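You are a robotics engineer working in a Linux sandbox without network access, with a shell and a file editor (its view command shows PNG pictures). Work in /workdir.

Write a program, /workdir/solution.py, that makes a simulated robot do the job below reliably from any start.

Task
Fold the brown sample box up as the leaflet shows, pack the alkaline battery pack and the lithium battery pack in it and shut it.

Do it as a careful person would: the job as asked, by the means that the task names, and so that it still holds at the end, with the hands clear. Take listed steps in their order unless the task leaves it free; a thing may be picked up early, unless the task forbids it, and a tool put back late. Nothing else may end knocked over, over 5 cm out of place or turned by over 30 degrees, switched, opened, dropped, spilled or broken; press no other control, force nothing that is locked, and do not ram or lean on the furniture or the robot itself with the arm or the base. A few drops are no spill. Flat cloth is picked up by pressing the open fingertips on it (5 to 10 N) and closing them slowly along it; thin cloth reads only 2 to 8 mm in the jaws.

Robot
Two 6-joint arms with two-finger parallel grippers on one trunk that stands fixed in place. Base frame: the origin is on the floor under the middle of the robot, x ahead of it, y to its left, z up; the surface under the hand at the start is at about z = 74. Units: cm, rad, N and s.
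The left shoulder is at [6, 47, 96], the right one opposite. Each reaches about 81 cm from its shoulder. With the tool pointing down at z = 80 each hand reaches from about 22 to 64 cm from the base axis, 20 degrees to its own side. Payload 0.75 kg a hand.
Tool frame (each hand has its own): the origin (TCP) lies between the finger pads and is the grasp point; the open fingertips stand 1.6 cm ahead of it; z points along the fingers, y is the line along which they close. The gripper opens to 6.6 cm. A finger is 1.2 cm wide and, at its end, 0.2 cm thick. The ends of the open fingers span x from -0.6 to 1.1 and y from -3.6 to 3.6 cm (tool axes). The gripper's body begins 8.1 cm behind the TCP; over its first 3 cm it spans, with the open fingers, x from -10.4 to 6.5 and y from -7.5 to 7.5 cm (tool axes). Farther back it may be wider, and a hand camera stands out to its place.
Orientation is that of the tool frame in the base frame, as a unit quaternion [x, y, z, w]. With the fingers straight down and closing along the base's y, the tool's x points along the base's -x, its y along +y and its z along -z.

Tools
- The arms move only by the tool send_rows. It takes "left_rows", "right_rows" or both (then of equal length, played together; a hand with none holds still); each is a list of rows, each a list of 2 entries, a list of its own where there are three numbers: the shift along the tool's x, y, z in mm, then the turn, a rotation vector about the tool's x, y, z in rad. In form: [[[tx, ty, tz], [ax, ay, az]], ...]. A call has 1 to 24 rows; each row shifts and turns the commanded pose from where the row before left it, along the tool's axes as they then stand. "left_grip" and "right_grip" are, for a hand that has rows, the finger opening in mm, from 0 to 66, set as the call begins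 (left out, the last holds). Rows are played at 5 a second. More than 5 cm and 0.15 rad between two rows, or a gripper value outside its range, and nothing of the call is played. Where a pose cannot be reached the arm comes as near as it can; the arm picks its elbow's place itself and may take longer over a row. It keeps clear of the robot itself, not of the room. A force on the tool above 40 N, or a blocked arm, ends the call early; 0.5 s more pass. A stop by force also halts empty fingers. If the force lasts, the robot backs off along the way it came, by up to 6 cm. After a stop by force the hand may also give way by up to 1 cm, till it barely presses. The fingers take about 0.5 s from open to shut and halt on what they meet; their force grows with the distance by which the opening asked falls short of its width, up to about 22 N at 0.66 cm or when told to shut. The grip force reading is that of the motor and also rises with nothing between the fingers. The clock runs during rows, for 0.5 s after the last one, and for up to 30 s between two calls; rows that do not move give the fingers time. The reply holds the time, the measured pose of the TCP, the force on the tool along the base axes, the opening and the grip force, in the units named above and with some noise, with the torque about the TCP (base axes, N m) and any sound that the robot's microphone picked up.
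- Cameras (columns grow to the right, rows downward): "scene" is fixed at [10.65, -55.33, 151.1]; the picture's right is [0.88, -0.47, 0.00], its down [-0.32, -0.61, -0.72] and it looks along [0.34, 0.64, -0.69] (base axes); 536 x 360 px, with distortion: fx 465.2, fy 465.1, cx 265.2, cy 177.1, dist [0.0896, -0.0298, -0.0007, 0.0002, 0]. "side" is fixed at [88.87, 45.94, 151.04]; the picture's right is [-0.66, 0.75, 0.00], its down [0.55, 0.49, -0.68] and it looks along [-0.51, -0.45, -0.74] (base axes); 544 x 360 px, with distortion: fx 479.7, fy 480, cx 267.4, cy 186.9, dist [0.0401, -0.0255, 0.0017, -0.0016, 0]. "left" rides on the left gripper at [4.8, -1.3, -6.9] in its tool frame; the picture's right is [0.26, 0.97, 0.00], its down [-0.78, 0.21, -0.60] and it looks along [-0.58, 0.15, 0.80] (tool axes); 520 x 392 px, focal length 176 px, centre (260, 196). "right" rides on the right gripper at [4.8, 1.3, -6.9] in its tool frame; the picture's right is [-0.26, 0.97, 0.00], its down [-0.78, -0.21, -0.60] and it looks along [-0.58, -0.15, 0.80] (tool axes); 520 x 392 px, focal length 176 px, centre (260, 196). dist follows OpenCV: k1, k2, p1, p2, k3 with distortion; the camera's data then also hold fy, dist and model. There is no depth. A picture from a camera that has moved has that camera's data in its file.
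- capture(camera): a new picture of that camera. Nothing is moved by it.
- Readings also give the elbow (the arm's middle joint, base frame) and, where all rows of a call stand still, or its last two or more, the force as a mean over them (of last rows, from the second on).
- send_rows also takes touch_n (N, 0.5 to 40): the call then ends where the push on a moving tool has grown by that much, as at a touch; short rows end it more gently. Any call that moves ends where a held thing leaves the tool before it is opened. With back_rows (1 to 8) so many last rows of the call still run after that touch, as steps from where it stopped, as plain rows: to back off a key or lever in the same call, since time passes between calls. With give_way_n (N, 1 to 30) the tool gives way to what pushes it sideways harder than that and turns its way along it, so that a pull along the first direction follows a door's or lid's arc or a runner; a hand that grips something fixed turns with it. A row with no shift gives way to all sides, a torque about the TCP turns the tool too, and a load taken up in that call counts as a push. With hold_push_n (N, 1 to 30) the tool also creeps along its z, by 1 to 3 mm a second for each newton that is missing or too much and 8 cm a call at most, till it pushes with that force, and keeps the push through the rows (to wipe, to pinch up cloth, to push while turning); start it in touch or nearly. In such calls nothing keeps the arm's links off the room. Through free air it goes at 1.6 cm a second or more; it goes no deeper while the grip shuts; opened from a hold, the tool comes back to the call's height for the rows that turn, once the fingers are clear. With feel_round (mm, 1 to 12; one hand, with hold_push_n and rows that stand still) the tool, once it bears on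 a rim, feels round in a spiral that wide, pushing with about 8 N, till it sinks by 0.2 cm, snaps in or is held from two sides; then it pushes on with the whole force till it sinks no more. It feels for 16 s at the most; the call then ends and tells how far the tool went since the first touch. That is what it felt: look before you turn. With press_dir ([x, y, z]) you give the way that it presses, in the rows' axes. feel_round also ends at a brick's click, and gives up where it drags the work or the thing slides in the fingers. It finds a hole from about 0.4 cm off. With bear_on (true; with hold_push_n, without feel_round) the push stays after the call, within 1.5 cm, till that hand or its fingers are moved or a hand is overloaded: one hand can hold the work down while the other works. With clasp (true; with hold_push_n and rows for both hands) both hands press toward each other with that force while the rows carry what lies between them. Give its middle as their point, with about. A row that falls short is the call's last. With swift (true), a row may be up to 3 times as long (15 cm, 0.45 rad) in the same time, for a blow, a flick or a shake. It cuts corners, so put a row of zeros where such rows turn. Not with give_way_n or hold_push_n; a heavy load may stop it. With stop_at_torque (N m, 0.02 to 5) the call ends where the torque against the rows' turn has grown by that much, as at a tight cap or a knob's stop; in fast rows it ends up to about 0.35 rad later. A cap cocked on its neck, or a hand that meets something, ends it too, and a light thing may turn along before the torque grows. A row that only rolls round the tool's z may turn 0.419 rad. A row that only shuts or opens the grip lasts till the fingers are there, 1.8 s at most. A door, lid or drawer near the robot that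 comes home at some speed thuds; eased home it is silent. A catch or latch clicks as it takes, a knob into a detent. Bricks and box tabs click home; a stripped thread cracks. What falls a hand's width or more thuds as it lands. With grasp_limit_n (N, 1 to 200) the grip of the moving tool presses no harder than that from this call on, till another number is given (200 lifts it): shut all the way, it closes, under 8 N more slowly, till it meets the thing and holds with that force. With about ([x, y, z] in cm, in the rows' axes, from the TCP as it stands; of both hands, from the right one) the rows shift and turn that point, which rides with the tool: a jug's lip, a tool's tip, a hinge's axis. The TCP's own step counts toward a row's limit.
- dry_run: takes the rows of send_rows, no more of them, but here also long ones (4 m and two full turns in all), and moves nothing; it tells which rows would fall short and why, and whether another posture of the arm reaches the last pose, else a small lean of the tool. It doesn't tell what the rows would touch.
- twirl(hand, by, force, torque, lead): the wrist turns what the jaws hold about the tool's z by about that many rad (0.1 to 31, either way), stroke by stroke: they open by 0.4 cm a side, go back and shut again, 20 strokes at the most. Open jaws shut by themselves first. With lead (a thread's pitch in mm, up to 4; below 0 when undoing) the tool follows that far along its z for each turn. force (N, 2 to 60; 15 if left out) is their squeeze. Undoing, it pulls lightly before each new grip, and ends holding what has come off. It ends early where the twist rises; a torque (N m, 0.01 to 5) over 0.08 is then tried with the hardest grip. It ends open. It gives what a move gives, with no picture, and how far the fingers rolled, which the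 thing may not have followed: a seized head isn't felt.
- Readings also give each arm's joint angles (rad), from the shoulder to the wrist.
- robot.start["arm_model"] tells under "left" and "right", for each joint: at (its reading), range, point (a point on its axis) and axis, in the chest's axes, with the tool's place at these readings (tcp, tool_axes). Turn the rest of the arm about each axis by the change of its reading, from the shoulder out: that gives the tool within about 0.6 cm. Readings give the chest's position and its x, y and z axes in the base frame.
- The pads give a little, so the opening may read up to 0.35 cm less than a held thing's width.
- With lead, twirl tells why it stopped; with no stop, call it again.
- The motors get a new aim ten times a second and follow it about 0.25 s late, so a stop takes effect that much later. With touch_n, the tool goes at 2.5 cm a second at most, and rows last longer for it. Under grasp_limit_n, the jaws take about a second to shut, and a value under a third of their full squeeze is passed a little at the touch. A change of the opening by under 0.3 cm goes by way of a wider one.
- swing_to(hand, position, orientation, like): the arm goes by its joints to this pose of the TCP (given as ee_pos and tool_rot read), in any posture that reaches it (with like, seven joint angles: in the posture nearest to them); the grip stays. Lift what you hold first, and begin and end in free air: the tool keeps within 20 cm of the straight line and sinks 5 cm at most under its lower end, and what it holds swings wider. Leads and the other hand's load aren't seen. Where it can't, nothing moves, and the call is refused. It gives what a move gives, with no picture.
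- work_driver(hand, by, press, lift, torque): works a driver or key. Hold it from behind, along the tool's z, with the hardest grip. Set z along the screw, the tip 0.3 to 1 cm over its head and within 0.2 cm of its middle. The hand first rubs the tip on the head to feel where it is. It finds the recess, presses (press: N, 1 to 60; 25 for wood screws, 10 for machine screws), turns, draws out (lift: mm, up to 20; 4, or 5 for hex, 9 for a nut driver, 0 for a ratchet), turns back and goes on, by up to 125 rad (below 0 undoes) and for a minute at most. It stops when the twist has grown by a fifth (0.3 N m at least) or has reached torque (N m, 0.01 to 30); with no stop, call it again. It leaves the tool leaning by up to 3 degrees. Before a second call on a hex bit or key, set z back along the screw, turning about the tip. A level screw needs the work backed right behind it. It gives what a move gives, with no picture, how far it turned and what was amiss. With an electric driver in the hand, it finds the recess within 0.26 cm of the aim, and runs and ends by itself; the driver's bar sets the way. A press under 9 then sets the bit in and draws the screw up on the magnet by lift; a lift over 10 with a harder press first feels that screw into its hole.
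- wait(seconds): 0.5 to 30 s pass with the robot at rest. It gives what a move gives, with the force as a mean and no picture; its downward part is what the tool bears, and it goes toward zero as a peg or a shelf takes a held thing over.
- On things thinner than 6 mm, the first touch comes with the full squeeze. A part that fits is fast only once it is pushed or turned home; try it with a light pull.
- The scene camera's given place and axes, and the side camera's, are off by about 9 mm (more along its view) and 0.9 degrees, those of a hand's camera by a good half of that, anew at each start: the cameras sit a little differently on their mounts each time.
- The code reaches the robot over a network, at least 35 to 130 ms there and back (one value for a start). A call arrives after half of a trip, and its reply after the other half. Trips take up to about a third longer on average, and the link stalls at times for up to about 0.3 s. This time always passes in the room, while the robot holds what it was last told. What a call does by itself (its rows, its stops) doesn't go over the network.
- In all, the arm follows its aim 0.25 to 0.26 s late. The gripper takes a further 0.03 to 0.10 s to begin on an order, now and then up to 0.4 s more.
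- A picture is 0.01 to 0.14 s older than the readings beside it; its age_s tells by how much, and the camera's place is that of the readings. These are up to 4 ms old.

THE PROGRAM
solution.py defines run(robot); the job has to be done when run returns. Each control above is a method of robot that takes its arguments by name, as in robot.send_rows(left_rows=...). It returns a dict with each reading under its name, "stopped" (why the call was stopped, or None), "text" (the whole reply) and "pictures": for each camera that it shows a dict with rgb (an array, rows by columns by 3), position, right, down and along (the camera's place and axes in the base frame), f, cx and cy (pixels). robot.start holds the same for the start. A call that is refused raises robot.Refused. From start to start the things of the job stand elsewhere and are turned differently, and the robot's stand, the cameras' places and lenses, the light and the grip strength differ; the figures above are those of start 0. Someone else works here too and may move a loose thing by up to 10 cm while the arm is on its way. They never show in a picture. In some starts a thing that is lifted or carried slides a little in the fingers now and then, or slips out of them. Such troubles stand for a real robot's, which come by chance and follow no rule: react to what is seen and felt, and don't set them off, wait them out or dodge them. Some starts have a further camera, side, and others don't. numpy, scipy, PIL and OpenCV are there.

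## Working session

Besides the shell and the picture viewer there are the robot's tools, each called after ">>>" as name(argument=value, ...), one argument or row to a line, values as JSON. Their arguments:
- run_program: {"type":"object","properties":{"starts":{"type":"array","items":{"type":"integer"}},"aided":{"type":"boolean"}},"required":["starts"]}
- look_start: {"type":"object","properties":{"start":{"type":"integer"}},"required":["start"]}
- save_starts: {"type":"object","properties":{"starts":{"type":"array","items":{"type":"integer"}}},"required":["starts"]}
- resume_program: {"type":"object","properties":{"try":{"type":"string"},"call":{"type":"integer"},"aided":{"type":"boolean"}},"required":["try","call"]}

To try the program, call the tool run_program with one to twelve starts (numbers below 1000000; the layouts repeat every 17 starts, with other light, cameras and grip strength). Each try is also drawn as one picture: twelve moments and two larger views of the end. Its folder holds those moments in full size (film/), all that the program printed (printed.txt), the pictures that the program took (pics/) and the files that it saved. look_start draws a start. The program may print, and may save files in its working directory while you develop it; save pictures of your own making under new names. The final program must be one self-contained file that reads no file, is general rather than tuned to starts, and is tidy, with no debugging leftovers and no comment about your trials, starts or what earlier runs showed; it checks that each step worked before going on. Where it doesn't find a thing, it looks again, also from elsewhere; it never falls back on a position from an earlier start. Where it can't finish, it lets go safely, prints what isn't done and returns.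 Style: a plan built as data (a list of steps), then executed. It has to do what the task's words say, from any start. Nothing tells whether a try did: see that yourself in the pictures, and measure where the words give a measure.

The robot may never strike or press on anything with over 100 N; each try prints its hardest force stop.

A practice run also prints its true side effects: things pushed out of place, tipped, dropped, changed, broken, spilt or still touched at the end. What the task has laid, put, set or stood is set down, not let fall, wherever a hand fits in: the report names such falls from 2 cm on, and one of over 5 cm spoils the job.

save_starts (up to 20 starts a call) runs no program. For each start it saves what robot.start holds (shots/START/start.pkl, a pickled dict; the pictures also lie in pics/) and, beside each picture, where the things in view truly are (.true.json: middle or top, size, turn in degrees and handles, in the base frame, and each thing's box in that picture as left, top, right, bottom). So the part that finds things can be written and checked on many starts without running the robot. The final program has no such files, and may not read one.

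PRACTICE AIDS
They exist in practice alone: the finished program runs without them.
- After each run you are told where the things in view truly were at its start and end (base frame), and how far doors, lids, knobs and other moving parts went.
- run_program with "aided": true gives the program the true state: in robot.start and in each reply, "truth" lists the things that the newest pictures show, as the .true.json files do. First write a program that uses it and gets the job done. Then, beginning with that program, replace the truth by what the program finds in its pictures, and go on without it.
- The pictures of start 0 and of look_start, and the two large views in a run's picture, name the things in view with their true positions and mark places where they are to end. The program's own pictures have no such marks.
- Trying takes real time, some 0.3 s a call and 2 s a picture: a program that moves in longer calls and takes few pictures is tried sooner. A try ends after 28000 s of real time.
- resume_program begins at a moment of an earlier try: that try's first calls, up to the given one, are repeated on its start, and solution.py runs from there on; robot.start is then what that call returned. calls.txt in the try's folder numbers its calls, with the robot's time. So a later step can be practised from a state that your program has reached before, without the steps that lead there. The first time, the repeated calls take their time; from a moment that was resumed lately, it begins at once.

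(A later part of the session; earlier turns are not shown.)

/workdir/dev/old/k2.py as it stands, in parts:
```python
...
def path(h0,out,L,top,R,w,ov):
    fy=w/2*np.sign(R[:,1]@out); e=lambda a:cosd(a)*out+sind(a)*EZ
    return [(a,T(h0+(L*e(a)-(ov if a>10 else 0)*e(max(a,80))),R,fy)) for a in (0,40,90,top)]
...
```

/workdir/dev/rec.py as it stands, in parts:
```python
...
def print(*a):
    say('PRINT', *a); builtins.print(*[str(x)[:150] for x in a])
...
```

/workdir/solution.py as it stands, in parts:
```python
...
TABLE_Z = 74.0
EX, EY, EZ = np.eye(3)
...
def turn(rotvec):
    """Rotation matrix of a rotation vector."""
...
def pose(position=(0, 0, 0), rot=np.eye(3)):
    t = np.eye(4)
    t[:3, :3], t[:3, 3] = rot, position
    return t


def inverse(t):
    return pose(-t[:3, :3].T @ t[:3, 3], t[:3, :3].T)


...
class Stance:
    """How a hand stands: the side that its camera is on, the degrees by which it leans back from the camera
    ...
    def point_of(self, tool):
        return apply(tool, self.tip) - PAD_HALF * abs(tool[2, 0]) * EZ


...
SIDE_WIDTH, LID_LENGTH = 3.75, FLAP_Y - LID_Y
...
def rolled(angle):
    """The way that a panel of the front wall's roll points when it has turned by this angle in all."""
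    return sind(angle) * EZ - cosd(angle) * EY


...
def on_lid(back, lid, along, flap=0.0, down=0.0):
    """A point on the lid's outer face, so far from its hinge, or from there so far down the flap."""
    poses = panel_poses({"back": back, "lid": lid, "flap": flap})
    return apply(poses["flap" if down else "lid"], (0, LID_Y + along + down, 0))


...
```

```bash
cd /workdir; cat dev/mont.py; ls runs/076_start113/pics | grep png | awk -F_ '$1>=430' | tr '\n' ' '; echo; sed -n '/def pin/,/^    def [a-z_]*(self.*\n/p' dev/h_steps.py | head -24; awk '$1>=440 && $1<=470' runs/076_start113/calls.txt | tr '\n' ';'; cat dev/mkmark.py; cat dev/rec.py | head -70
```

```text
import sys,cv2,numpy as np,glob,os
# usage: mont.py run scale cols names...
run=glob.glob(f'/workdir/runs/{sys.argv[1]}*')[0]; sc=float(sys.argv[2]); cols=int(sys.argv[3])
names=sys.argv[4:] or sorted(os.path.basename(f)[:-4] for f in glob.glob(run+'/pics/*.png') if not os.path.basename(f).startswith('000'))
ims=[]
for n in names:
    for f in sorted(glob.glob(f'{run}/pics/{n}*.png') or glob.glob(f'{run}/{n}*.png')):
        im=cv2.imread(f); c=np.zeros((392,560,3),np.uint8); h,w=min(392,im.shape[0]),min(560,im.shape[1]); c[:h,:w]=im[:h,:w]
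        c=cv2.resize(c,None,fx=sc,fy=sc,interpolation=cv2.INTER_CUBIC if sc>1 else cv2.INTER_AREA)
        c=(255*(c/255.)**0.8).astype(np.uint8)
        cv2.putText(c,os.path.basename(f)[:-4],(4,14),0,.5,(0,255,255),1); ims.append(c)
while len(ims)%cols: ims.append(np.zeros_like(ims[0]))
cv2.imwrite('/workdir/v/a.png',np.vstack([np.hstack(ims[i:i+cols]) for i in range(0,len(ims),cols)]))
433_right.png 436_right.png 437_left.png 440_left.png 445_left.png 448_left.png 449_right.png 452_left.png 457_right.png 468_right.png 471_right.png 472_left.png 476_right.png 486_right.png 491_right.png 492_left.png 496_right.png 506_scene.png 507_side.png 508_left.png 509_right.png 512_left.png 517_right.png 524_right.png 527_right.png 528_left.png 533_left.png 535_left.png 539_left.png 541_left.png 542_left.png 544_left.png 545_left.png 547_left.png 558_left.png 559_left.png 562_left.png 564_left.png 568_left.png 570_left.png 571_left.png 573_left.png 574_left.png 576_left.png 589_left.png 590_left.png 593_left.png 607_left.png 608_left.png 609_right.png 614_left.png 631_left.png 632_left.png 633_right.png 638_left.png 655_left.png 656_left.png 657_right.png 662_left.png 676_left.png 677_left.png 678_right.png 
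    def pin(self, hand, y, room=BENCH):
        """Hold the floor down and draw the box to where the other hand has room."""
        self.hold(hand, 0, y, width=4.5, surface=CARD + PACK[2] * (len(self.world.stowed) == 2))
        self.slide(hand, room)

    def loosen(self, s):
        """Pin a side and tilt the rest up from it: with that leverage friction is enough."""
        side = self.named("side", s)
        station, room = -2.0 * s, self.room[FLAT] if s == NEAR else BENCH + 0.5
        lever = Lever(side, -2 * SIDE_X - SIDE_WIDTH, station)
        stance = Stance(-EY, -28, 7 * lever.out, 5.0 if s == NEAR else 6.6, lever.out)
        self.stand_aside(self.bow, -14)
        self.pin(self.stern, 5.0, room)
        self.approach(self.bow, stance, lever, 0)
        self.hold(self.stern, (SIDE_X + 0.95) * side[1], station, width=0)
        self.hoped = {side: 20}
        self.stroke(self.bow, stance, lever, 0, 48, [(0, self.varied(10, 11, 12.5, 9, 11))], 3)
        self.follow(self.stern, *self.rise(self.stern, 9))
        self.check(self.bow, -14)

    def stand_up(self, s):
        """Overfold a side, so that its crease takes a set, and let it spring back upright. That splays its ears."""
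        side = self.named("side", s)
        lever, top = Lever(side, SIDE_WIDTH, -3.2), 148 - 2 * s + self.varied(0, 5, 10, 10)
440 993.5 s send_rows;441 997.6 s send_rows;442 998.4 s send_rows;443 998.6 s capture;444 1000.6 s send_rows;445 1002.1 s send_rows;446 1003.5 s send_rows;447 1005.5 s send_rows;448 1007.6 s send_rows;449 1008.5 s swing_to;450 1009.4 s swing_to;451 1011.5 s send_rows;452 1015.8 s send_rows;453 1015.9 s capture;454 1016.1 s capture;455 1016.3 s capture;456 1016.5 s capture;457 1032.5 s send_rows;458 1033.5 s send_rows;459 1033.7 s capture;460 1036.8 s send_rows;461 1039.0 s send_rows;462 1043.7 s send_rows;463 1045.1 s send_rows;464 1045.2 s capture;465 1047.0 s send_rows;466 1048.5 s send_rows;467 1052.3 s send_rows;468 1057.9 s wait;469 1060.2 s send_rows;470 1062.2 s send_rows;import pickle, sys, glob, base64, cv2
d=pickle.load(open(glob.glob(f'/workdir/runs/{sys.argv[1]}*/log.pkl')[0],'rb')); m=d['notes']['mark',sys.argv[2]]
d0=pickle.load(open(glob.glob(f'/workdir/runs/{sys.argv[3]}*/log.pkl')[0],'rb')) if len(sys.argv)>3 else d
for c,p in m['start']['pictures'].items(): p['rgb']=cv2.imdecode(d0['log'][0][2]['pictures'][c]['rgb'],1)[::4,::4].copy()
print('RESUME = %r'%base64.b64encode(pickle.dumps(m))); print('resume at call',m['call'],'step',m['done'],file=sys.stderr)


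import pickle, traceback, builtins, base64, copy
RESUME = None; SHADOW = True
np.set_printoptions(precision=2, suppress=True, linewidth=200)
LOGF = open('log.txt', 'w')
def say(*a):
    builtins.print(*a, file=LOGF, flush=True)
def print(*a):
    say('PRINT', *a); builtins.print(*[str(x)[:150] for x in a])
class Rec:
    """development wrapper: logs every call"""
    def __init__(s, robot):
        s._r = robot; s.start = robot.start; s.Refused = robot.Refused; s.log = [('start', {}, s._slim(robot.start))]; s.notes = {}; s.truth = {}; s.clock = 0; s.base = 0; s._t(robot.start)
    def _t(s, r):
        s.clock = r.get('clock', s.clock)
        s.fresh = {t['name'].replace('brown sample box', '').strip(): t for t in r.get('truth', [])}
        for n, t in s.fresh.items():
            o = s.truth.get(n)
            if o and 'yaw' in t and 'centre' in t and t['centre'][2] < 75.3 and np.hypot(*np.subtract(t['centre'], o['centre'])[:2]) > 3.6: say('  JUMP', n[:8], o['centre'], t['centre'], '#%d' % (len(s.log) - 1 + s.base))
        s.truth.update(s.fresh); s.when = getattr(s, 'when', None) if 'when' in s.__dict__ else {}
        s.when.update({TRUE_NAME[n]: len(s.log) - 1 for n in s.fresh if n in TRUE_NAME})
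    def _slim(s, r):
        o = {k: v for k, v in r.items() if k not in ('pictures',)}
        o['pictures'] = {c: dict(p) for c, p in r.get('pictures', {}).items()}
        for p in o['pictures'].values():
            p['rgb'] = cv2.imencode('.png', p['rgb'])[1]
        return o
    def __getattr__(s, n):
        def f(**kw):
            r = getattr(s._r, n)(**kw); s.log.append((n, kw, s._slim(r))); s._t(r); s.heard(r); return r
        return f
    def heard(s, r):
        for l in r.get('text', '').split('\n'):
            if l.strip() and not re.match(r'(left|right)(_| joint| elbow)|clock|chest|truth|pict|taken|stops so', l) and 'camera' not in l: say('  !!', len(s.log) - 1 + s.base, l[:110])
    def save(s):
        pickle.dump({'log': s.log, 'notes': s.notes}, open('log.pkl', 'wb'))
    def hinges(s):
        return {TRUE_NAME[n]: t['now'] for n, t in s.truth.items() if n in TRUE_NAME and 'now' in t}
    def state(s):
        x = s.truth.get('')
        return '#%d t%.0f %s | %s' % (s.base + len(s.log) - 1, s.clock, x and '%.1f %.1f %.0f%s' % (*x['centre'][:2], x['yaw'], ' tilt%s' % x['tilt'] if x['tilt'] else ''), brief(s.hinges()))
def short(h): return {'front': 'F', 'top': 'T', 'inner': 'I', 'back': 'B', 'lid': 'L', 'flap': 'P'}[h] if isinstance(h, str) else h[0][0] + ''.join('+' if k > 0 else '-' for k in h[1:])
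def brief(A): return ' '.join('%s:%.0f' % (short(h), A[h]) for h in HINGES if abs(A.get(h, 0)) > 2.5)
TRUE_NAME = {'front wall': 'front', 'wall top': 'top', 'inner wall': 'inner', 'back wall': 'back', 'lid': 'lid', 'lid flap': 'flap'}
for _n, _s in (('right', 1), ('left', -1)):
    TRUE_NAME.update({_n + ' side': ('side', _s), _n + ' lid wing': ('wing', _s), _n + ' front ear': ('ear', _s, -1), _n + ' back ear': ('ear', _s, 1)})
def true_box(T):
    t = T['']; yaw = np.radians(t['yaw']); c = np.array(t['centre'][:2])
    return c[0], c[1], yaw
```

```bash
cd /workdir; python dev/mont.py 076_start113 0.75 4 496_right 506_scene 507_side 508_left 509_right 512_left 524_right 527_right 528_left 593_left 607_left 608_left 609_right 614_left 631_left 633_right
```

```text
(no output)
```

View /workdir/v/a.png

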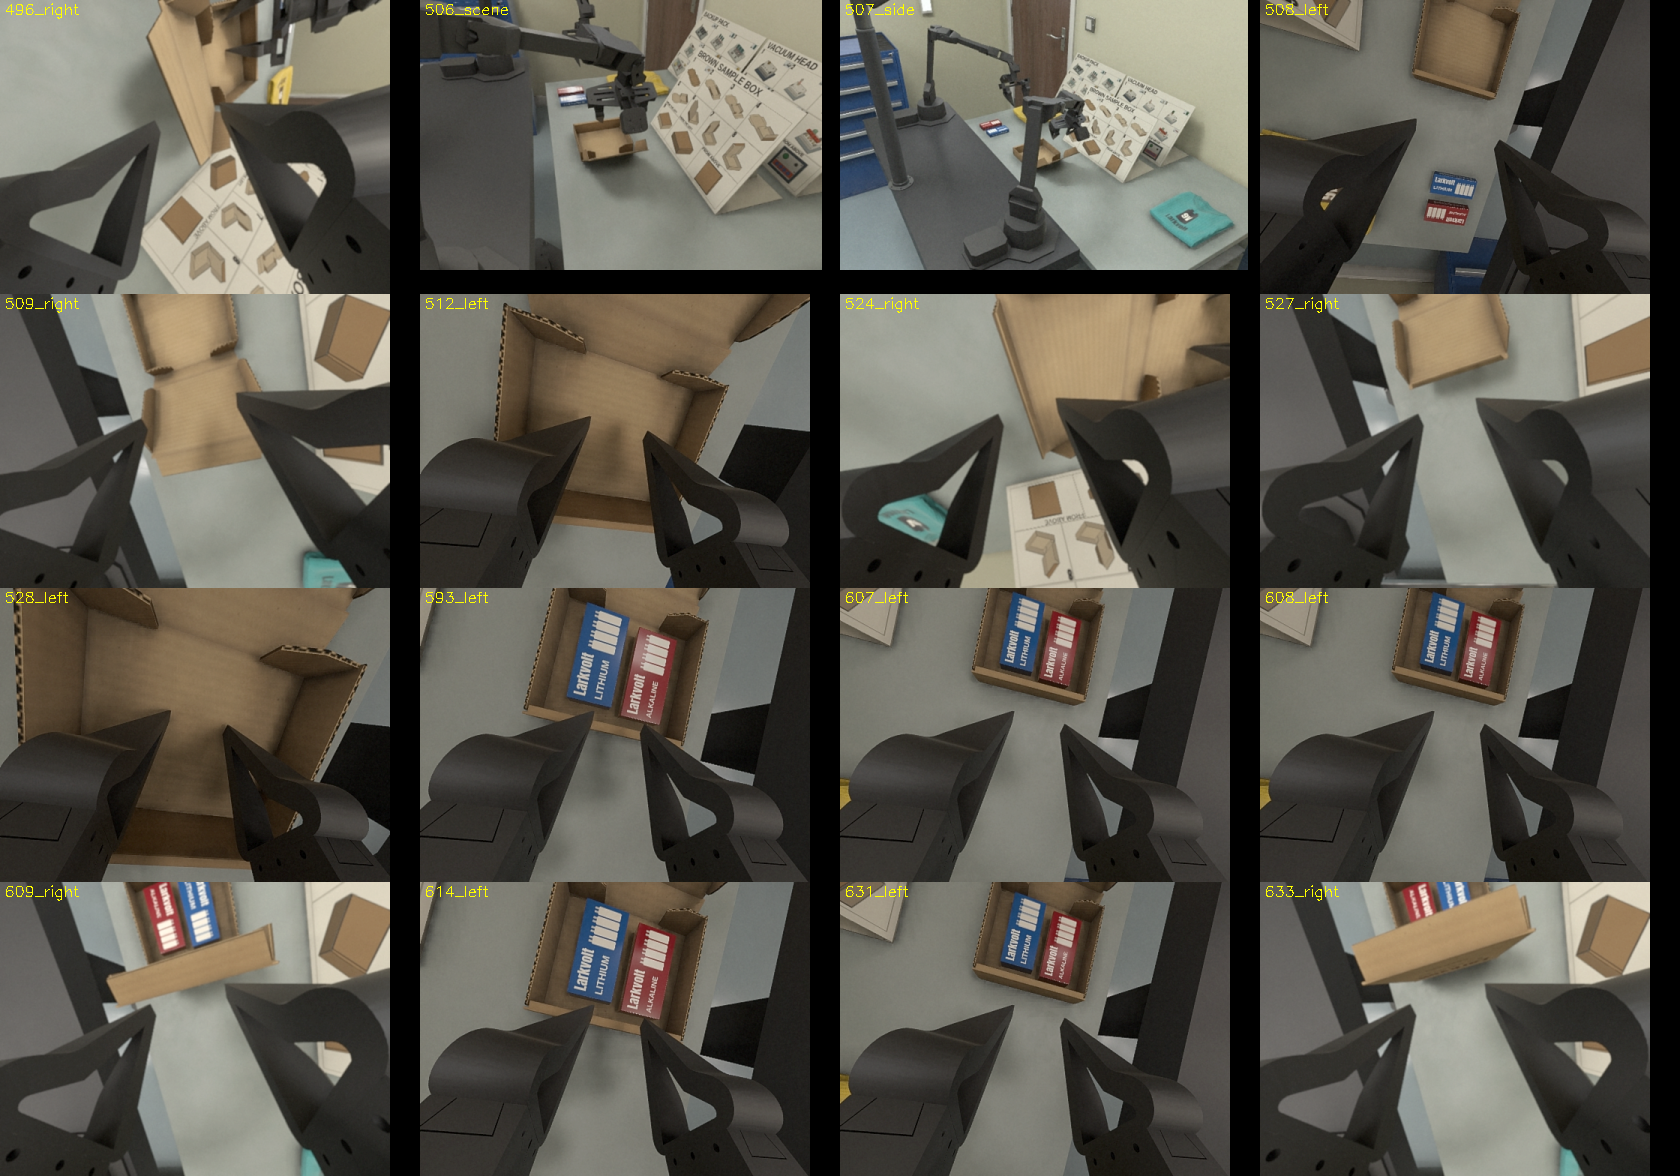

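```bash
cd /workdir; cat > dev/peek.py <<'E'
def run(robot):
    s = robot.start
    print({k: s[k] for k in s if k.endswith(('ee_pos', 'tool_rot', 'ft_force', 'gripper_width'))})
    T = {}
    for c in ('scene', 'side', 'left', 'right'):
        try: r = robot.capture(camera=c)
        except Exception as e: continue
        T.update({t['name'].replace('brown sample box', ''): t for t in r.get('truth', [])})
    print({n: t.get('now', (t.get('centre'), t.get('yaw'), t.get('tilt'))) for n, t in T.items()})
E
cp dev/peek.py solution.py; awk '$1>=655' runs/076_start136/calls.txt | tr '\n' ';' | sed 's/ s send_rows//g'; sed -n '/^class Arm/,$p' dev/b_arm.py | head -150
```

```text
655 1400.8;656 1401.6;657 1402.3;658 1404.5;659 1405.5;660 1405.5 s capture;661 1405.9 s capture;662 1409.0;663 1410.0;664 1410.0 s capture;665 1412.7;666 1415.1;667 1420.5;668 1423.1;669 1424.7;670 1426.2;671 1430.7;672 1431.6;673 1433.6;674 1436.2;675 1441.7;676 1445.5;677 1446.2;678 1446.3 s capture;679 1448.8;680 1449.5;681 1449.6 s capture;682 1449.7 s capture;683 1457.2;684 1458.0;685 1459.5;686 1460.5;687 1460.6 s capture;688 1463.3;689 1468.7;690 1471.1;691 1471.9;692 1473.5;693 1476.1;694 1477.0;695 1479.0;696 1481.6;697 1487.0;698 1490.8;699 1491.6;700 1491.6 s capture;701 1491.7 s capture;702 1491.9 s capture;703 1507.3;704 1508.1;705 1509.0;706 1510.0;707 1510.1 s capture;708 1512.8;709 1518.2;710 1520.6;711 1521.4;712 1523.0;713 1525.6;714 1526.6;715 1528.6;716 1531.2;717 1536.6;718 1540.3;719 1541.1;720 1541.2 s capture;721 1543.5;722 1544.2;723 1544.3 s capture;724 1544.4 s capture;725 1557.6;726 1558.5;727 1559.8;728 1560.8;729 1560.8 s capture;730 1563.5;731 1568.9;732 1571.3;733 1572.5;734 1574.1;735 1576.8;736 1577.7;737 1579.7;738 1582.3;739 1587.7;740 1591.6;741 1592.3;742 1592.4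 s capture;743 1592.6 s capture;744 1592.8 s capture;745 1607.3;
```

>>> resume_program(
  try="076_start113",
  call=568,
  aided=true,
)

```text
start 113: the program ran to its end; ended at 1220 s after 4 calls; force stops 1, the hardest at 40 N; side effects: sample box roll is still touched; sample box lid is still touched; picture: runs/077_start113/film.png
truly, at the start (base frame, cm): brown sample box middle [41.4, -7.9, 74.1], turned 146.0 degrees; alkaline battery pack middle [35.6, 21.5, 74.9], turned 10.0 degrees; brown sample box inside top [41.3, -8.0, 74.3], turned 146.0 degrees; lithium battery pack middle [47.3, 12.8, 74.9], turned -179.0 degrees; brown sample box back wall middle [36.0, -15.8, 74.1], turned to -0.0 degrees (shut 90.0, open 0.0); brown sample box right front ear middle [38.6, 5.7, 74.1], turned to 0.0 degrees (shut 90.0, open 0.0); brown sample box right back ear middle [27.9, -10.0, 74.1], turned to 0.0 degrees (shut 90.0, open 0.0); brown sample box right side middle [33.2, -2.2, 74.1], turned to 0.0 degrees (shut 90.0, open 0.0); brown sample box lid middle [31.0, -23.2, 74.1], turned to -0.0 degrees (shut 90.0, open 0.0); brown sample box right lid wing middle [23.3, -18.3, 74.1], turned to 0.0 degrees (shut 90.0, open 0.0); brown sample box left back ear middle [44.3, -21.3, 74.1], turned to 0.0 degrees (shut 90.0, open 0.0); brown sample box inner wall middle [49.3, 3.5, 74.1], turned to 0.0 degrees (shut 90.0, open 0.0); brown sample box wall top middle [48.1, 1.8, 74.1], turned to 0.0 degrees (shut 90.0, open 0.0); brown sample box left side middle [49.7, -13.6, 74.1], turned to 0.0 degrees (shut 90.0, open 0.0); brown sample box front wall middle [46.8, 0.0, 74.1], turned to -0.0 degrees (shut 90.0, open 0.0); brown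 sample box left lid wing middle [38.3, -28.5, 74.1], turned to 0.0 degrees (shut 90.0, open 0.0)
truly, at the end (base frame, cm): brown sample box wall top middle [37.5, 8.0, 77.8], turned to 89.7 degrees (shut 90.0, open 0.0); brown sample box lid middle [37.9, -0.4, 80.8], turned to 65.1 degrees (shut 90.0, open 0.0); brown sample box front wall middle [37.5, 8.4, 76.0], turned to 89.2 degrees (shut 90.0, open 0.0); brown sample box inner wall middle [37.6, 7.7, 76.0], turned to 89.2 degrees (shut 90.0, open 0.0); brown sample box lid flap middle [37.6, 7.2, 82.9], turned to 60.8 degrees (shut 90.0, open 0.0); brown sample box right lid wing middle [30.1, 0.1, 79.6], turned to 86.9 degrees (shut 90.0, open 0.0); brown sample box left lid wing middle [45.6, 0.7, 79.6], turned to 86.8 degrees (shut 90.0, open 0.0); brown sample box back wall middle [38.1, -6.9, 76.0], turned to 90.7 degrees (shut 90.0, open 0.0); brown sample box right side middle [29.7, 0.4, 76.0], turned to 89.1 degrees (shut 90.0, open 0.0); box leaflet middle [68.7, -13.1, 87.3], turned -88.0 degrees; yellow t-shirt middle [61.5, 37.0, 75.1], its own corners (two of the hem, then the upper outer ends) [[73.5, 39.4, 75.3], [73.3, 32.8, 74.9], [64.7, 30.0, 74.9], [64.8, 44.2, 75.1]], the middle of its top edge [74.0, 37.2, 74.8], 27% lying open
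truly, parts that move: brown sample box back wall turns from 90 (shut) to 0 (open) degrees: -0 at the start, -0.1 to 90.7 on the way, 90.7 at the end; brown sample box right front ear turns from 90 (shut) to 0 (open) degrees: 0 at the start, -66.4 to 154.6 on the way, 89.4 at the end; brown sample box right back ear turns from 90 (shut) to 0 (open) degrees: 0 at the start, -66.4 to 152.3 on the way, 89.1 at the end; brown sample box right side turns from 90 (shut) to 0 (open) degrees: 0 at the start, 0 to 156.9 on the way, 89.1 at the end; brown sample box lid turns from 90 (shut) to 0 (open) degrees: -0 at the start, -17.5 to 65.1 on the way, 65.1 at the end; brown sample box right lid wing turns from 90 (shut) to 0 (open) degrees: 0 at the start, 0 to 147.2 on the way, 86.9 at the end; brown sample box left back ear turns from 90 (shut) to 0 (open) degrees: 0 at the start, -34.9 to 155.1 on the way, 90.1 at the end; brown sample box inner wall turns from 90 (shut) to 0 (open) degrees: 0 at the start, 0 to 110.8 on the way, 89.2 at the end
{'left_ee_pos': [36.34, 8.38, 79.01], 'left_tool_rot': [0.701, -0.643, 0.195, 0.24], 'left_ft_force': [-3.7, 2.6, 18.8], 'left_gripper_width': 3.98, 'right_ee_pos': [37.11, 1.15, 83.16], 'right_tool_rot': [0.67, -0.567, -0.332, -0.346], 'right_ft_force': [-7.5, -9.7, 3.9], 'right_gripper_width': 3.98}
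{'': ([37.8, 0.7, 74.1], -178.0, 0), 'alkaline battery pack': ([34.5, 0.6, 75.2], -87.0, 0), ' inside': (None, -178.0, None), 'lithium battery pack': ([40.8, 0.3, 75.2], -87.0, 0), ' wall top': 89.7, ' lid': 65.1, ' front wall': 89.2, ' inner wall': 89.2, ' lid flap': 60.8, ' right front ear': 89.4, ' left front ear': 89.4, ' right lid wing': 86.9, ' left lid wing': 86.8, ' back wall': 90.7, ' right side': 89.1, ' left side': 88.8, 'box leaflet': ([68.7, -13.1, 87.3], -88.0, 0), 'yellow t-shirt': ([61.5, 37.0, 75.1], None, None)}
```

```bash
cd /workdir; cat dev/e_move.py
```

```text
# ---------------------------------------------------------------- moving

STIFFNESS = np.array([150, 265, 230, 40, 50, 30]) * 100.0    # N cm / rad
FRICTION = np.radians([0.2, 0.35, 0.58, 0.3, 0.33, 0.3])
LOADED_FRICTION = np.radians([0, 1.0, 0, 0, 0, 0])
DROOP = np.radians([0, 1.4, 0.9, 0, 0, 0])


class Aim:
    """A pose that a tool is to truly reach, at so many cm a row, pressing with a force (N, base axes)."""

    def __init__(self, tool, pace=3.0, press=(0, 0, 0), by_joints=False):
        self.tool, self.pace, self.press, self.by_joints = tool, pace, np.array(press, float), by_joints


class Arm:
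    """Turns aims into rows, leading each joint by the angle that its friction holds it back."""

    def __init__(self, world, hand, q):
        self.world, self.hand, self.chain = world, hand, world.chains[hand]
        self.lag = np.zeros((2, 6))
        self.restart(q, self.chain.forward(q))

    def restart(self, q, command):
        self.q, self.command, self.way, self.press = q, command, np.zeros(6), np.zeros(3)

    def lead(self, q, way, press):
        levers = self.chain.weight_levers(q)
        tool, points, axes = self.chain.links(q)
        torque = np.cross(axes, apply(tool, [TIP_X, 0, TIP_Z]) - points) @ press
        learnt = (self.lag[0] * (1 - way) + self.lag[1] * (1 + way)) / 2
        return way * (FRICTION + LOADED_FRICTION * np.abs(levers)) - DROOP * levers + learnt + torque / STIFFNESS

    def posture(self, tool):
        """The readings for a tool pose, with the elbow up and the wrist bent down, and the miss."""
        heading = np.arctan2(*(tool[:2, 3] - self.chain.points[0, :2])[::-1])
        roll = (heading - np.arctan2(*-tool[1::-1, 0]) + np.pi) % (2 * np.pi) - np.pi
        sign = self.chain.axes[0, 2]
        guess = np.array([sign * heading, 0.3, 1.2, 0, 1.4, sign * np.clip(roll, -2.6, 2.6)])
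        return self.world.readings_for(self.hand, tool, guess)

    def at_ease(self, tool):
        """Whether the arm reaches a pose with room to spare."""
        q, miss = self.posture(tool)
        points = self.chain.links(q)[1]
        return (miss < 0.1 and np.linalg.norm(points[4] - points[1]) < 58.8 and abs(q[4]) > 0.3
                and min((q - self.chain.low).min(), (self.chain.high - q).min()) > 0.15)

    def stations(self, aims, q):
        """The joint readings and force for each row along the aims."""
        here, press, out = self.world.tool(self.hand, q), self.press, []
        for aim in aims:
            d = gap(here, aim.tool)
            if aim.by_joints:
                goal, miss = self.posture(aim.tool)
                if miss > 0.3:
                    raise Failed(f"the {self.hand} hand cannot reach {np.round(aim.tool[:3, 3], 1)}")
                count = int(max(np.linalg.norm(d[:3]) / aim.pace, np.abs(goal - q).max() / 0.125)) + 1
                out += [(p, aim.press) for p in np.linspace(q, goal, count + 1)[1:]]
                here, press, q = aim.tool, aim.press, goal
                continue
            count = int(np.ceil(max(np.linalg.norm(d[:3]) / aim.pace, np.linalg.norm(d[3:]) / min(0.11, 0.1 * aim.pace),
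                                    np.linalg.norm(aim.press - press) / 4, 0.5)))
            for share in np.arange(1, count + 1) / count:
                q, miss = self.world.readings_for(self.hand, blend(here, aim.tool, share), q)
                if miss > 0.3:
                    raise Failed(f"the {self.hand} hand cannot reach {np.round(aim.tool[:3, 3], 1)}")
                out.append((q, press + share * (aim.press - press)))
            here, press = aim.tool, aim.press
        return out

    def commands(self, stations, q):
        """The commanded poses that bring the arm from readings q through the stations."""
        out, way = [], self.way
        for target, press in stations:
            way = np.clip(way + (target - q) / 0.001, -1, 1)
            q = target
            out.append((self.chain.forward(q + self.lead(q, way, press)), q, way, press))
        return out

    def learn(self, before, q):
        """Take in how far the joints that just ran freely have fallen short."""
        ran = (np.abs(self.way) == 1) & ((q - before) * self.way > 0.004)
        short = np.clip(self.q - q, -0.01, 0.01) * ran
        self.lag += 0.5 * short * np.array([self.way < 0, self.way > 0])


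def row_between(a, b):
    step = inverse(a) @ b
    return [(10 * step[:3, 3]).tolist(), rotvec_of(step[:3, :3]).tolist()]


class Rig:
    """The robot, driven by true poses."""

    def __init__(self, robot):
        self.robot, self.carrying, self.clicks = robot, False, 0
        self.world = World(robot.start)
        self.casts = {camera: colour_cast(picture["rgb"]) for camera, picture in robot.start["pictures"].items()}
        self.read(robot.start)
        self.arms = {hand: Arm(self.world, hand, self.joints[hand]) for hand in HANDS}

    def read(self, reply):
        self.reply = reply
        self.clicks += str(reply.get("heard")).count("click")
        self.joints = {hand: np.array(reply[hand + "_joint angles"])[JOINTS] for hand in HANDS}
        self.widths = {hand: reply[hand + "_gripper_width"] for hand in HANDS}

    def tool(self, hand):
        return self.world.tool(hand, self.joints[hand])

    def measured(self, hand):
        return pose(self.reply[hand + "_ee_pos"], Rotation.from_quat(self.reply[hand + "_tool_rot"]).as_matrix())

    def wait(self, seconds):
        self.read(self.robot.wait(seconds=seconds))

    def view(self, camera, reply=None):
        picture = (reply or self.robot.capture(camera=camera))["pictures"][camera]
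        return View(camera, picture, self.casts[camera], self.joints, self.widths)

    def swing(self, hand, target):
        """Go through free air by the joints; afterwards the commanded pose is known."""
        arm = self.arms[hand]
        q, _ = arm.posture(target)
        command = arm.chain.forward(q)
        try:
            self.read(self.robot.swing_to(hand=hand, position=command[:3, 3].tolist(),
                                          orientation=Rotation.from_matrix(command[:3, :3]).as_quat().tolist(),
                                          like=np.insert(q, 2, 0).tolist()))
        except self.robot.Refused:
            return
        arm.restart(q, command)

    def move(self, aims, grips=None, free=False, **options):
        """Play {hand: [Aim, ...]} together; grips gives {hand: opening in cm}."""
        plans = {hand: arm.commands(arm.stations(aims[hand], self.joints[hand]), self.joints[hand]) if hand in aims
                 else [(arm.command, arm.q, arm.way, arm.press)] for hand, arm in self.arms.items()}
        rows = [{hand: plan[min(i, len(plan) - 1)] for hand, plan in plans.items()}
                for i in range(max(len(plan) for plan in plans.values()))]
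        options.update({hand + "_grip": min(10 * width, 66) for hand, width in (grips or {}).items()})
        while rows:
            before, rows = self.joints, self.shortened(rows)
            hands = [hand for hand in HANDS if hand in aims or not np.allclose(rows[-1][hand][0], self.arms[hand].command)]
            rows = rows[self.play(hands, rows[:24], options):]
            for hand in aims if free else ():
                self.arms[hand].learn(before[hand], self.joints[hand])

    def shortened(self, rows):
        """The same rows, with those that are too long cut up."""
        last, out = {hand: arm.command for hand, arm in self.arms.items()}, []
        for row in rows:
            steps = [gap(last[hand], state[0]) for hand, state in row.items()]
            count = int(max(max(np.linalg.norm(d[:3]) / 4.8, np.linalg.norm(d[3:]) / 0.145) for d in steps)) + 1
            for share in np.arange(1, count + 1) / count:
                out.append({hand: (blend(last[hand], state[0], share), *state[1:]) for hand, state in row.items()})
            last = {hand: state[0] for hand, state in row.items()}
        return out

    def play(self, hands, rows, options):
        """Send rows and tell how many were done. Card that slides out between the fingers only interrupts them."""
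        call = dict(options)
        for hand in hands:
            commands = [self.arms[hand].command] + [row[hand][0] for row in rows]
            call[hand + "_rows"] = [row_between(a, b) for a, b in zip(commands, commands[1:])]
        try:
            self.read(self.robot.send_rows(**call))
        except self.robot.Refused as refusal:
            raise Failed(f"a move was refused: {refusal}") from None
        for hand in hands:
            arm = self.arms[hand]
            arm.command, arm.q, arm.way, arm.press = rows[-1][hand]
        trouble = self.reply["stopped"] or ("out of reach" in self.reply["text"] and "out of reach")
        if not trouble:
            return len(rows)
        for hand in HANDS if self.reply["stopped"] else hands:
            self.arms[hand].restart(self.joints[hand], self.measured(hand))
        row = re.search(r"row (\d+).*left the tool", trouble)
        if row is None or self.carrying:
            raise Failed(f"a move was stopped: {trouble}")
        return min(int(row[1]), len(rows)) - 1
```

```bash
cd /workdir; cp dev/old/v10/solution.txt solution.py; for d in runs/075_start* runs/063_start* runs/06[01]_start* runs/05[0-8]_start*; do [ -f $d/log.txt ] || continue; awk -v d=$(basename $d) '/^STEP 25/{on=1;n=0;next} /^STEP/{on=0} on && /^  [rl] / {n++; line[n]=$0} on && /look/ && n>=4 {for(i=n-2;i<=n;i++){split(line[i],a," "); match(line[i],/L:[0-9]+/); s=s sprintf(" | %s z%s e %s %s %s %s", a[1],a[4],a[6],a[7],a[8],substr(line[i],RSTART,RLENGTH))}; print d s; s=""; on=0}' $d/log.txt; done | head -60; grep -n "def on_lid" -A8 dev/*.py; grep -n "def rolled" -A4 dev/*.py; grep -n "^LID_LENGTH\|LID_LENGTH =" dev/*.py
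```

```text
075_start103 | r z12.2 e -0.1 -0.1 0.1 L:43 | r z11.2 e -0.1 -0.1 0.1 L:51 | r z10.1 e 0.1 -0.1 0.1 L:58
075_start141 | l z12.4 e 0.1 0.2 -0.2 L:42 | l z11.4 e 0.1 0.2 -0.3 L:50 | l z10.2 e 0.0 0.3 -0.4 L:58
075_start82 | r z12.1 e 0.1 -0.0 -0.7 L:48 | r z11.1 e 0.2 -0.0 -0.8 L:56 | r z9.9 e 0.2 -0.1 -0.7 L:64
075_start83 | r z12.3 e -0.1 0.2 -0.5 L:48 | r z11.3 e 0.0 0.2 -0.6 L:55 | r z10.2 e 0.1 0.1 -0.7 L:63
075_start89 | r z12.6 e -0.1 -0.0 -0.1 L:43 | r z11.6 e -0.2 0.0 -0.1 L:50 | r z10.5 e -0.2 0.1 -0.0 L:57
075_start89 | r z12.1 e -0.1 -0.3 0.7 L:65 | r z11.1 e 0.3 -0.1 -0.4 L:69 | r z10.0 e 0.3 0.1 -0.4 L:73
075_start91 | r z12.1 e -0.2 0.1 -0.2 L:40 | r z11.1 e -0.1 0.1 -0.2 L:47 | r z10.0 e -0.1 0.1 -0.2 L:56
075_start92 | r z12.2 e 0.2 0.0 -0.4 L:46 | r z11.2 e 0.3 -0.0 -0.4 L:53 | r z10.1 e 0.2 0.1 -0.4 L:61
075_start93 | r z12.1 e 0.3 -0.2 -0.3 L:47 | r z11.1 e 0.4 -0.1 -0.3 L:55 | r z10.0 e 0.4 -0.1 -0.4 L:62
075_start94 | r z12.1 e 0.1 0.1 -0.5 L:48 | r z11.1 e 0.1 0.3 -0.5 L:54 | r z10.0 e 0.2 0.3 -0.5 L:62
075_start96 | r z12.2 e 0.5 -0.0 -0.3 L:44 | r z11.2 e 0.5 0.0 -0.3 L:53 | r z10.1 e 0.5 0.1 -0.4 L:60
075_start97 | r z12.0 e 0.3 -0.2 -0.1 L:46 | r z11.0 e 0.3 -0.2 -0.2 L:53 | r z9.8 e 0.4 -0.2 -0.3 L:61
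075_start98 | r z12.2 e 0.1 0.1 -0.4 L:43 | r z11.2 e 0.2 0.0 -0.4 L:51 | r z10.1 e 0.3 0.1 -0.3 L:58
053_start35 | r z11.1 e 0.2 -0.0 -0.2 L:54 | r z9.8 e 0.2 -0.0 -0.3 L:63 | r z8.4 e 0.0 -0.0 0.0 L:69
053_start36 | r z11.1 e -0.2 -0.2 0.1 L:54 | r z9.8 e -0.2 -0.2 -0.1 L:62 | r z8.4 e -0.3 -0.1 0.1 L:69
053_start37 | r z11.1 e 0.0 0.0 -0.4 L:54 | r z9.8 e 0.1 0.1 -0.4 L:63 | r z8.4 e 0.1 0.1 -0.4 L:72
053_start38 | r z11.1 e 0.4 -0.1 -0.4 L:55 | r z9.8 e 0.4 -0.2 -0.5 L:64 | r z8.4 e 0.2 -0.2 0.5 L:66
053_start40 | r z11.1 e 0.4 -0.2 -0.1 L:53 | r z9.8 e 0.4 -0.1 -0.3 L:62 | r z8.4 e 0.2 0.0 0.3 L:66
053_start40 | r z11.1 e 0.4 -0.3 -0.3 L:69 | r z9.8 e 0.5 -0.2 -0.5 L:75 | r z8.4 e 0.3 -0.1 -0.1 L:78
053_start40 | r z11.1 e 0.4 -0.3 -0.3 L:69 | r z9.8 e 0.3 -0.2 -0.4 L:74 | r z8.4 e 0.3 -0.1 -0.1 L:78
053_start43 | r z11.1 e 0.0 -0.1 -0.3 L:54 | r z9.8 e -0.0 -0.2 -0.4 L:63 | r z8.4 e -0.2 -0.0 0.1 L:67
053_start46 | r z11.1 e -0.1 -0.2 -0.4 L:54 | r z9.8 e -0.2 -0.0 -0.5 L:62 | r z8.4 e -0.4 0.1 0.2 L:67
053_start46 | r z11.1 e -0.0 -0.1 -0.2 L:68 | r z9.8 e 0.0 0.0 -0.3 L:73 | r z8.4 e -0.0 0.1 -0.3 L:78
053_start47 | r z11.1 e -0.0 0.0 -0.3 L:54 | r z9.8 e 0.1 0.1 -0.3 L:63 | r z8.4 e -0.1 0.0 0.2 L:69
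053_start48 | r z11.1 e 0.1 -0.2 -0.1 L:53 | r z9.8 e 0.1 -0.2 -0.4 L:62 | r z8.4 e -0.3 -0.2 0.6 L:66
053_start50 | r z11.1 e 0.4 0.2 -0.6 L:55 | r z9.8 e 0.4 0.3 -0.8 L:64 | r z8.4 e 0.1 0.2 0.1 L:67
054_start52 | r z11.1 e 0.2 0.2 -0.8 L:60 | r z9.8 e 0.1 0.2 -1.0 L:64 | r z8.4 e -0.1 0.4 -0.1 L:67
054_start53 | r z11.1 e 0.0 -0.0 -0.0 L:53 | r z9.8 e 0.1 0.0 -0.1 L:62 | r z8.4 e 0.0 -0.0 0.3 L:67
054_start57 | r z11.1 e -0.0 -0.0 -0.0 L:52 | r z9.8 e 0.0 -0.0 -0.2 L:62 | r z8.4 e -0.1 0.1 0.1 L:68
054_start58 | r z11.1 e 0.3 -0.2 -1.1 L:56 | r z9.8 e 0.3 -0.0 -1.1 L:65 | r z8.4 e -0.2 0.2 0.1 L:66
054_start59 | r z11.1 e 0.0 0.1 -0.1 L:53 | r z9.8 e 0.1 0.2 -0.1 L:61 | r z8.4 e -0.1 0.2 0.1 L:68
054_start62 | r z11.1 e 0.2 0.2 -0.4 L:54 | r z9.8 e 0.3 0.2 -0.6 L:63 | r z8.4 e 0.1 0.2 0.1 L:68
054_start66 | r z11.1 e 0.2 -0.0 -0.5 L:55 | r z9.8 e 0.2 -0.1 -0.5 L:64 | r z8.4 e -0.0 -0.0 -0.1 L:70
054_start67 | r z11.1 e 0.2 0.2 -0.5 L:54 | r z9.8 e 0.2 0.2 -0.6 L:63 | r z8.4 e 0.0 0.3 -0.2 L:69
055_start67 | r z11.1 e 0.2 0.2 -0.8 L:56 | r z9.8 e 0.2 0.3 -1.0 L:65 | r z8.4 e -0.1 0.4 -0.2 L:69
056_start67 | r z12.2 e 0.3 0.0 -0.8 L:46 | r z11.2 e 0.2 0.1 -0.8 L:53 | r z10.1 e 0.3 0.1 -0.9 L:61
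057_start69 | r z12.2 e 0.1 -0.1 -0.4 L:44 | r z11.2 e 0.0 0.1 -0.3 L:51 | r z10.1 e 0.2 0.1 -0.3 L:59
057_start70 | r z12.2 e 0.2 -0.1 -0.2 L:45 | r z11.2 e 0.2 -0.3 -0.3 L:53 | r z10.1 e 0.2 -0.1 -0.3 L:60
057_start71 | r z12.2 e -0.1 0.1 -0.3 L:46 | r z11.2 e -0.0 0.1 -0.4 L:53 | r z10.1 e -0.1 0.2 -0.4 L:61
057_start72 | r z12.2 e 0.1 -0.0 -0.3 L:46 | r z11.2 e 0.1 0.0 -0.4 L:54 | r z10.1 e 0.1 0.1 -0.5 L:61
057_start75 | r z12.2 e 0.2 0.1 -0.4 L:46 | r z11.2 e 0.2 0.2 -0.6 L:54 | r z10.1 e 0.3 0.2 -0.7 L:62
057_start76 | r z12.2 e 0.1 -0.2 -0.3 L:46 | r z11.2 e 0.2 -0.2 -0.4 L:54 | r z10.1 e 0.2 -0.1 -0.4 L:61
057_start77 | r z12.2 e 0.1 -0.3 0.1 L:43 | r z11.2 e 0.2 -0.4 0.1 L:51 | r z10.1 e 0.3 -0.3 -0.0 L:58
057_start78 | r z12.2 e 0.2 -0.0 -0.4 L:45 | r z11.2 e 0.2 -0.0 -0.4 L:53 | r z10.1 e 0.1 0.1 -0.4 L:60
057_start84 | r z12.2 e 0.2 -0.1 -0.3 L:46 | r z11.2 e 0.2 -0.1 -0.3 L:54 | r z10.1 e 0.1 -0.1 -0.3 L:61
057_start84 | r z12.2 e 0.2 -0.2 0.5 L:65 | r z11.2 e 0.3 -0.2 -0.4 L:69 | r z10.1 e 0.3 -0.1 -0.5 L:74
057_start84 | r z12.2 e 0.3 -0.1 -0.4 L:93 | r z11.2 e 0.3 -0.1 -0.5 L:93 | r z10.1 e 0.3 -0.1 -0.6 L:93
058_start100 | r z12.2 e -0.1 -0.2 0.1 L:44 | r z11.2 e -0.0 -0.1 -0.1 L:51 | r z10.1 e 0.0 -0.1 -0.1 L:59
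058_start101 | r z12.2 e 0.1 0.1 -0.2 L:43 | r z11.2 e 0.1 0.1 -0.2 L:51 | r z10.1 e 0.2 0.1 -0.2 L:59
058_start79 | r z12.2 e 0.0 0.1 -0.3 L:45 | r z11.2 e 0.1 0.1 -0.4 L:53 | r z10.1 e 0.1 0.1 -0.4 L:60
058_start80 | r z12.2 e 0.2 0.0 -0.3 L:45 | r z11.2 e 0.2 0.1 -0.4 L:53 | r z10.1 e 0.1 0.1 -0.5 L:60
058_start81 | r z12.2 e -0.0 -0.2 -0.4 L:46 | r z11.2 e 0.1 -0.0 -0.4 L:53 | r z10.1 e 0.1 -0.1 -0.6 L:61
058_start81 | r z12.2 e -0.0 -0.0 0.4 L:65 | r z11.2 e -0.3 -0.1 1.1 L:65 | r z10.1 e 0.2 0.1 -0.6 L:73
058_start85 | r z12.2 e -0.2 -0.1 -0.1 L:45 | r z11.2 e 0.0 -0.1 -0.3 L:53 | r z10.1 e 0.1 -0.1 -0.3 L:60
058_start86 | r z12.2 e 0.4 0.2 -0.5 L:46 | r z11.2 e 0.5 0.1 -0.6 L:54 | r z10.1 e 0.6 0.1 -0.8 L:62
058_start87 | r z12.2 e -0.3 0.1 -0.0 L:43 | r z11.2 e -0.3 0.1 -0.1 L:50 | r z10.1 e -0.2 0.2 -0.1 L:57
058_start88 | r z12.2 e -0.1 -0.1 -0.0 L:45 | r z11.2 e -0.1 -0.0 -0.1 L:52 | r z10.1 e -0.1 -0.0 -0.2 L:60
058_start90 | l z12.2 e -0.3 0.0 -0.3 L:45 | l z11.2 e -0.3 -0.0 -0.3 L:53 | l z10.1 e -0.3 0.1 -0.4 L:60
058_start95 | r z12.2 e 0.3 -0.1 -0.1 L:43 | r z11.2 e 0.3 -0.1 -0.2 L:51 | r z10.1 e 0.3 -0.1 -0.2 L:58
058_start99 | r z12.2 e 0.0 0.1 -0.1 L:45 | r z11.2 e 0.1 0.1 -0.4 L:53 | r z10.1 e 0.1 0.1 -0.4 L:61
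dev/h_steps.py:25:def on_lid(back, lid, along, flap=0.0, down=0.0):
dev/h_steps.py-26-    """A point on the lid's outer face, so far from its hinge, or from there so far down the flap."""
dev/h_steps.py-27-    poses = panel_poses({"back": back, "lid": lid, "flap": flap})
dev/h_steps.py-28-    return apply(poses["flap" if down else "lid"], (0, LID_Y + along + down, 0))
dev/h_steps.py-29-
dev/h_steps.py-30-
dev/h_steps.py-31-class Folding(Hands):
dev/h_steps.py-32-    """The steps at the card. Each makes one attempt and then looks what has come of it."""
dev/h_steps.py-33-
dev/h_steps.py:14:def rolled(angle):
dev/h_steps.py-15-    """The way that a panel of the front wall's roll points when it has turned by this angle in all."""
dev/h_steps.py-16-    return sind(angle) * EZ - cosd(angle) * EY
dev/h_steps.py-17-
dev/h_steps.py-18-
dev/h_steps.py:10:SIDE_WIDTH, LID_LENGTH = 3.75, FLAP_Y - LID_Y
```

```bash
cd /workdir; cat > /tmp/c.py <<'E'
import sys; sys.path.insert(0,'/workdir')
from solution import *
np.set_printoptions(precision=2, suppress=True)
tool = pose([37.11,1.15,83.16], Rotation.from_quat([0.67,-0.567,-0.332,-0.346]).as_matrix())
box = pose((37.8,0.7,TABLE_Z), turn(np.radians(-178)*EZ))
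st = Stance(EY,-60,width=4.0)
w = st.point_of(inverse(box)@tool)
def tip(back,lid):
    slope=back+lid
    return on_lid(back,lid,LID_LENGTH)-3.2*rolled(180-max(slope,48))-np.interp(slope,(70,110),(1.3,0))*EZ
print(w, [tip(90,a) for a in (38,46,53,60,65)], w-tip(90,60), rolled(90-150))
E
python /tmp/c.py; grep -l "STEP 25.*attempt 1" runs/0[4-7]*/log.txt | head -20
```

```text
[ 0.69 -1.74  7.54] [array([ 0.  ,  0.95, 12.61]), array([ 0.  , -0.21, 11.59]), array([ 0.  , -1.1 , 10.57]), array([ 0.  , -1.86,  9.46]), array([ 0.  , -2.31,  8.61])] [ 0.69  0.12 -1.92] [-0.   -0.5  -0.87]
runs/053_start40/log.txt
runs/053_start46/log.txt
runs/054_start52/log.txt
runs/054_start53/log.txt
runs/055_start67/log.txt
runs/057_start84/log.txt
runs/058_start81/log.txt
runs/075_start89/log.txt
```

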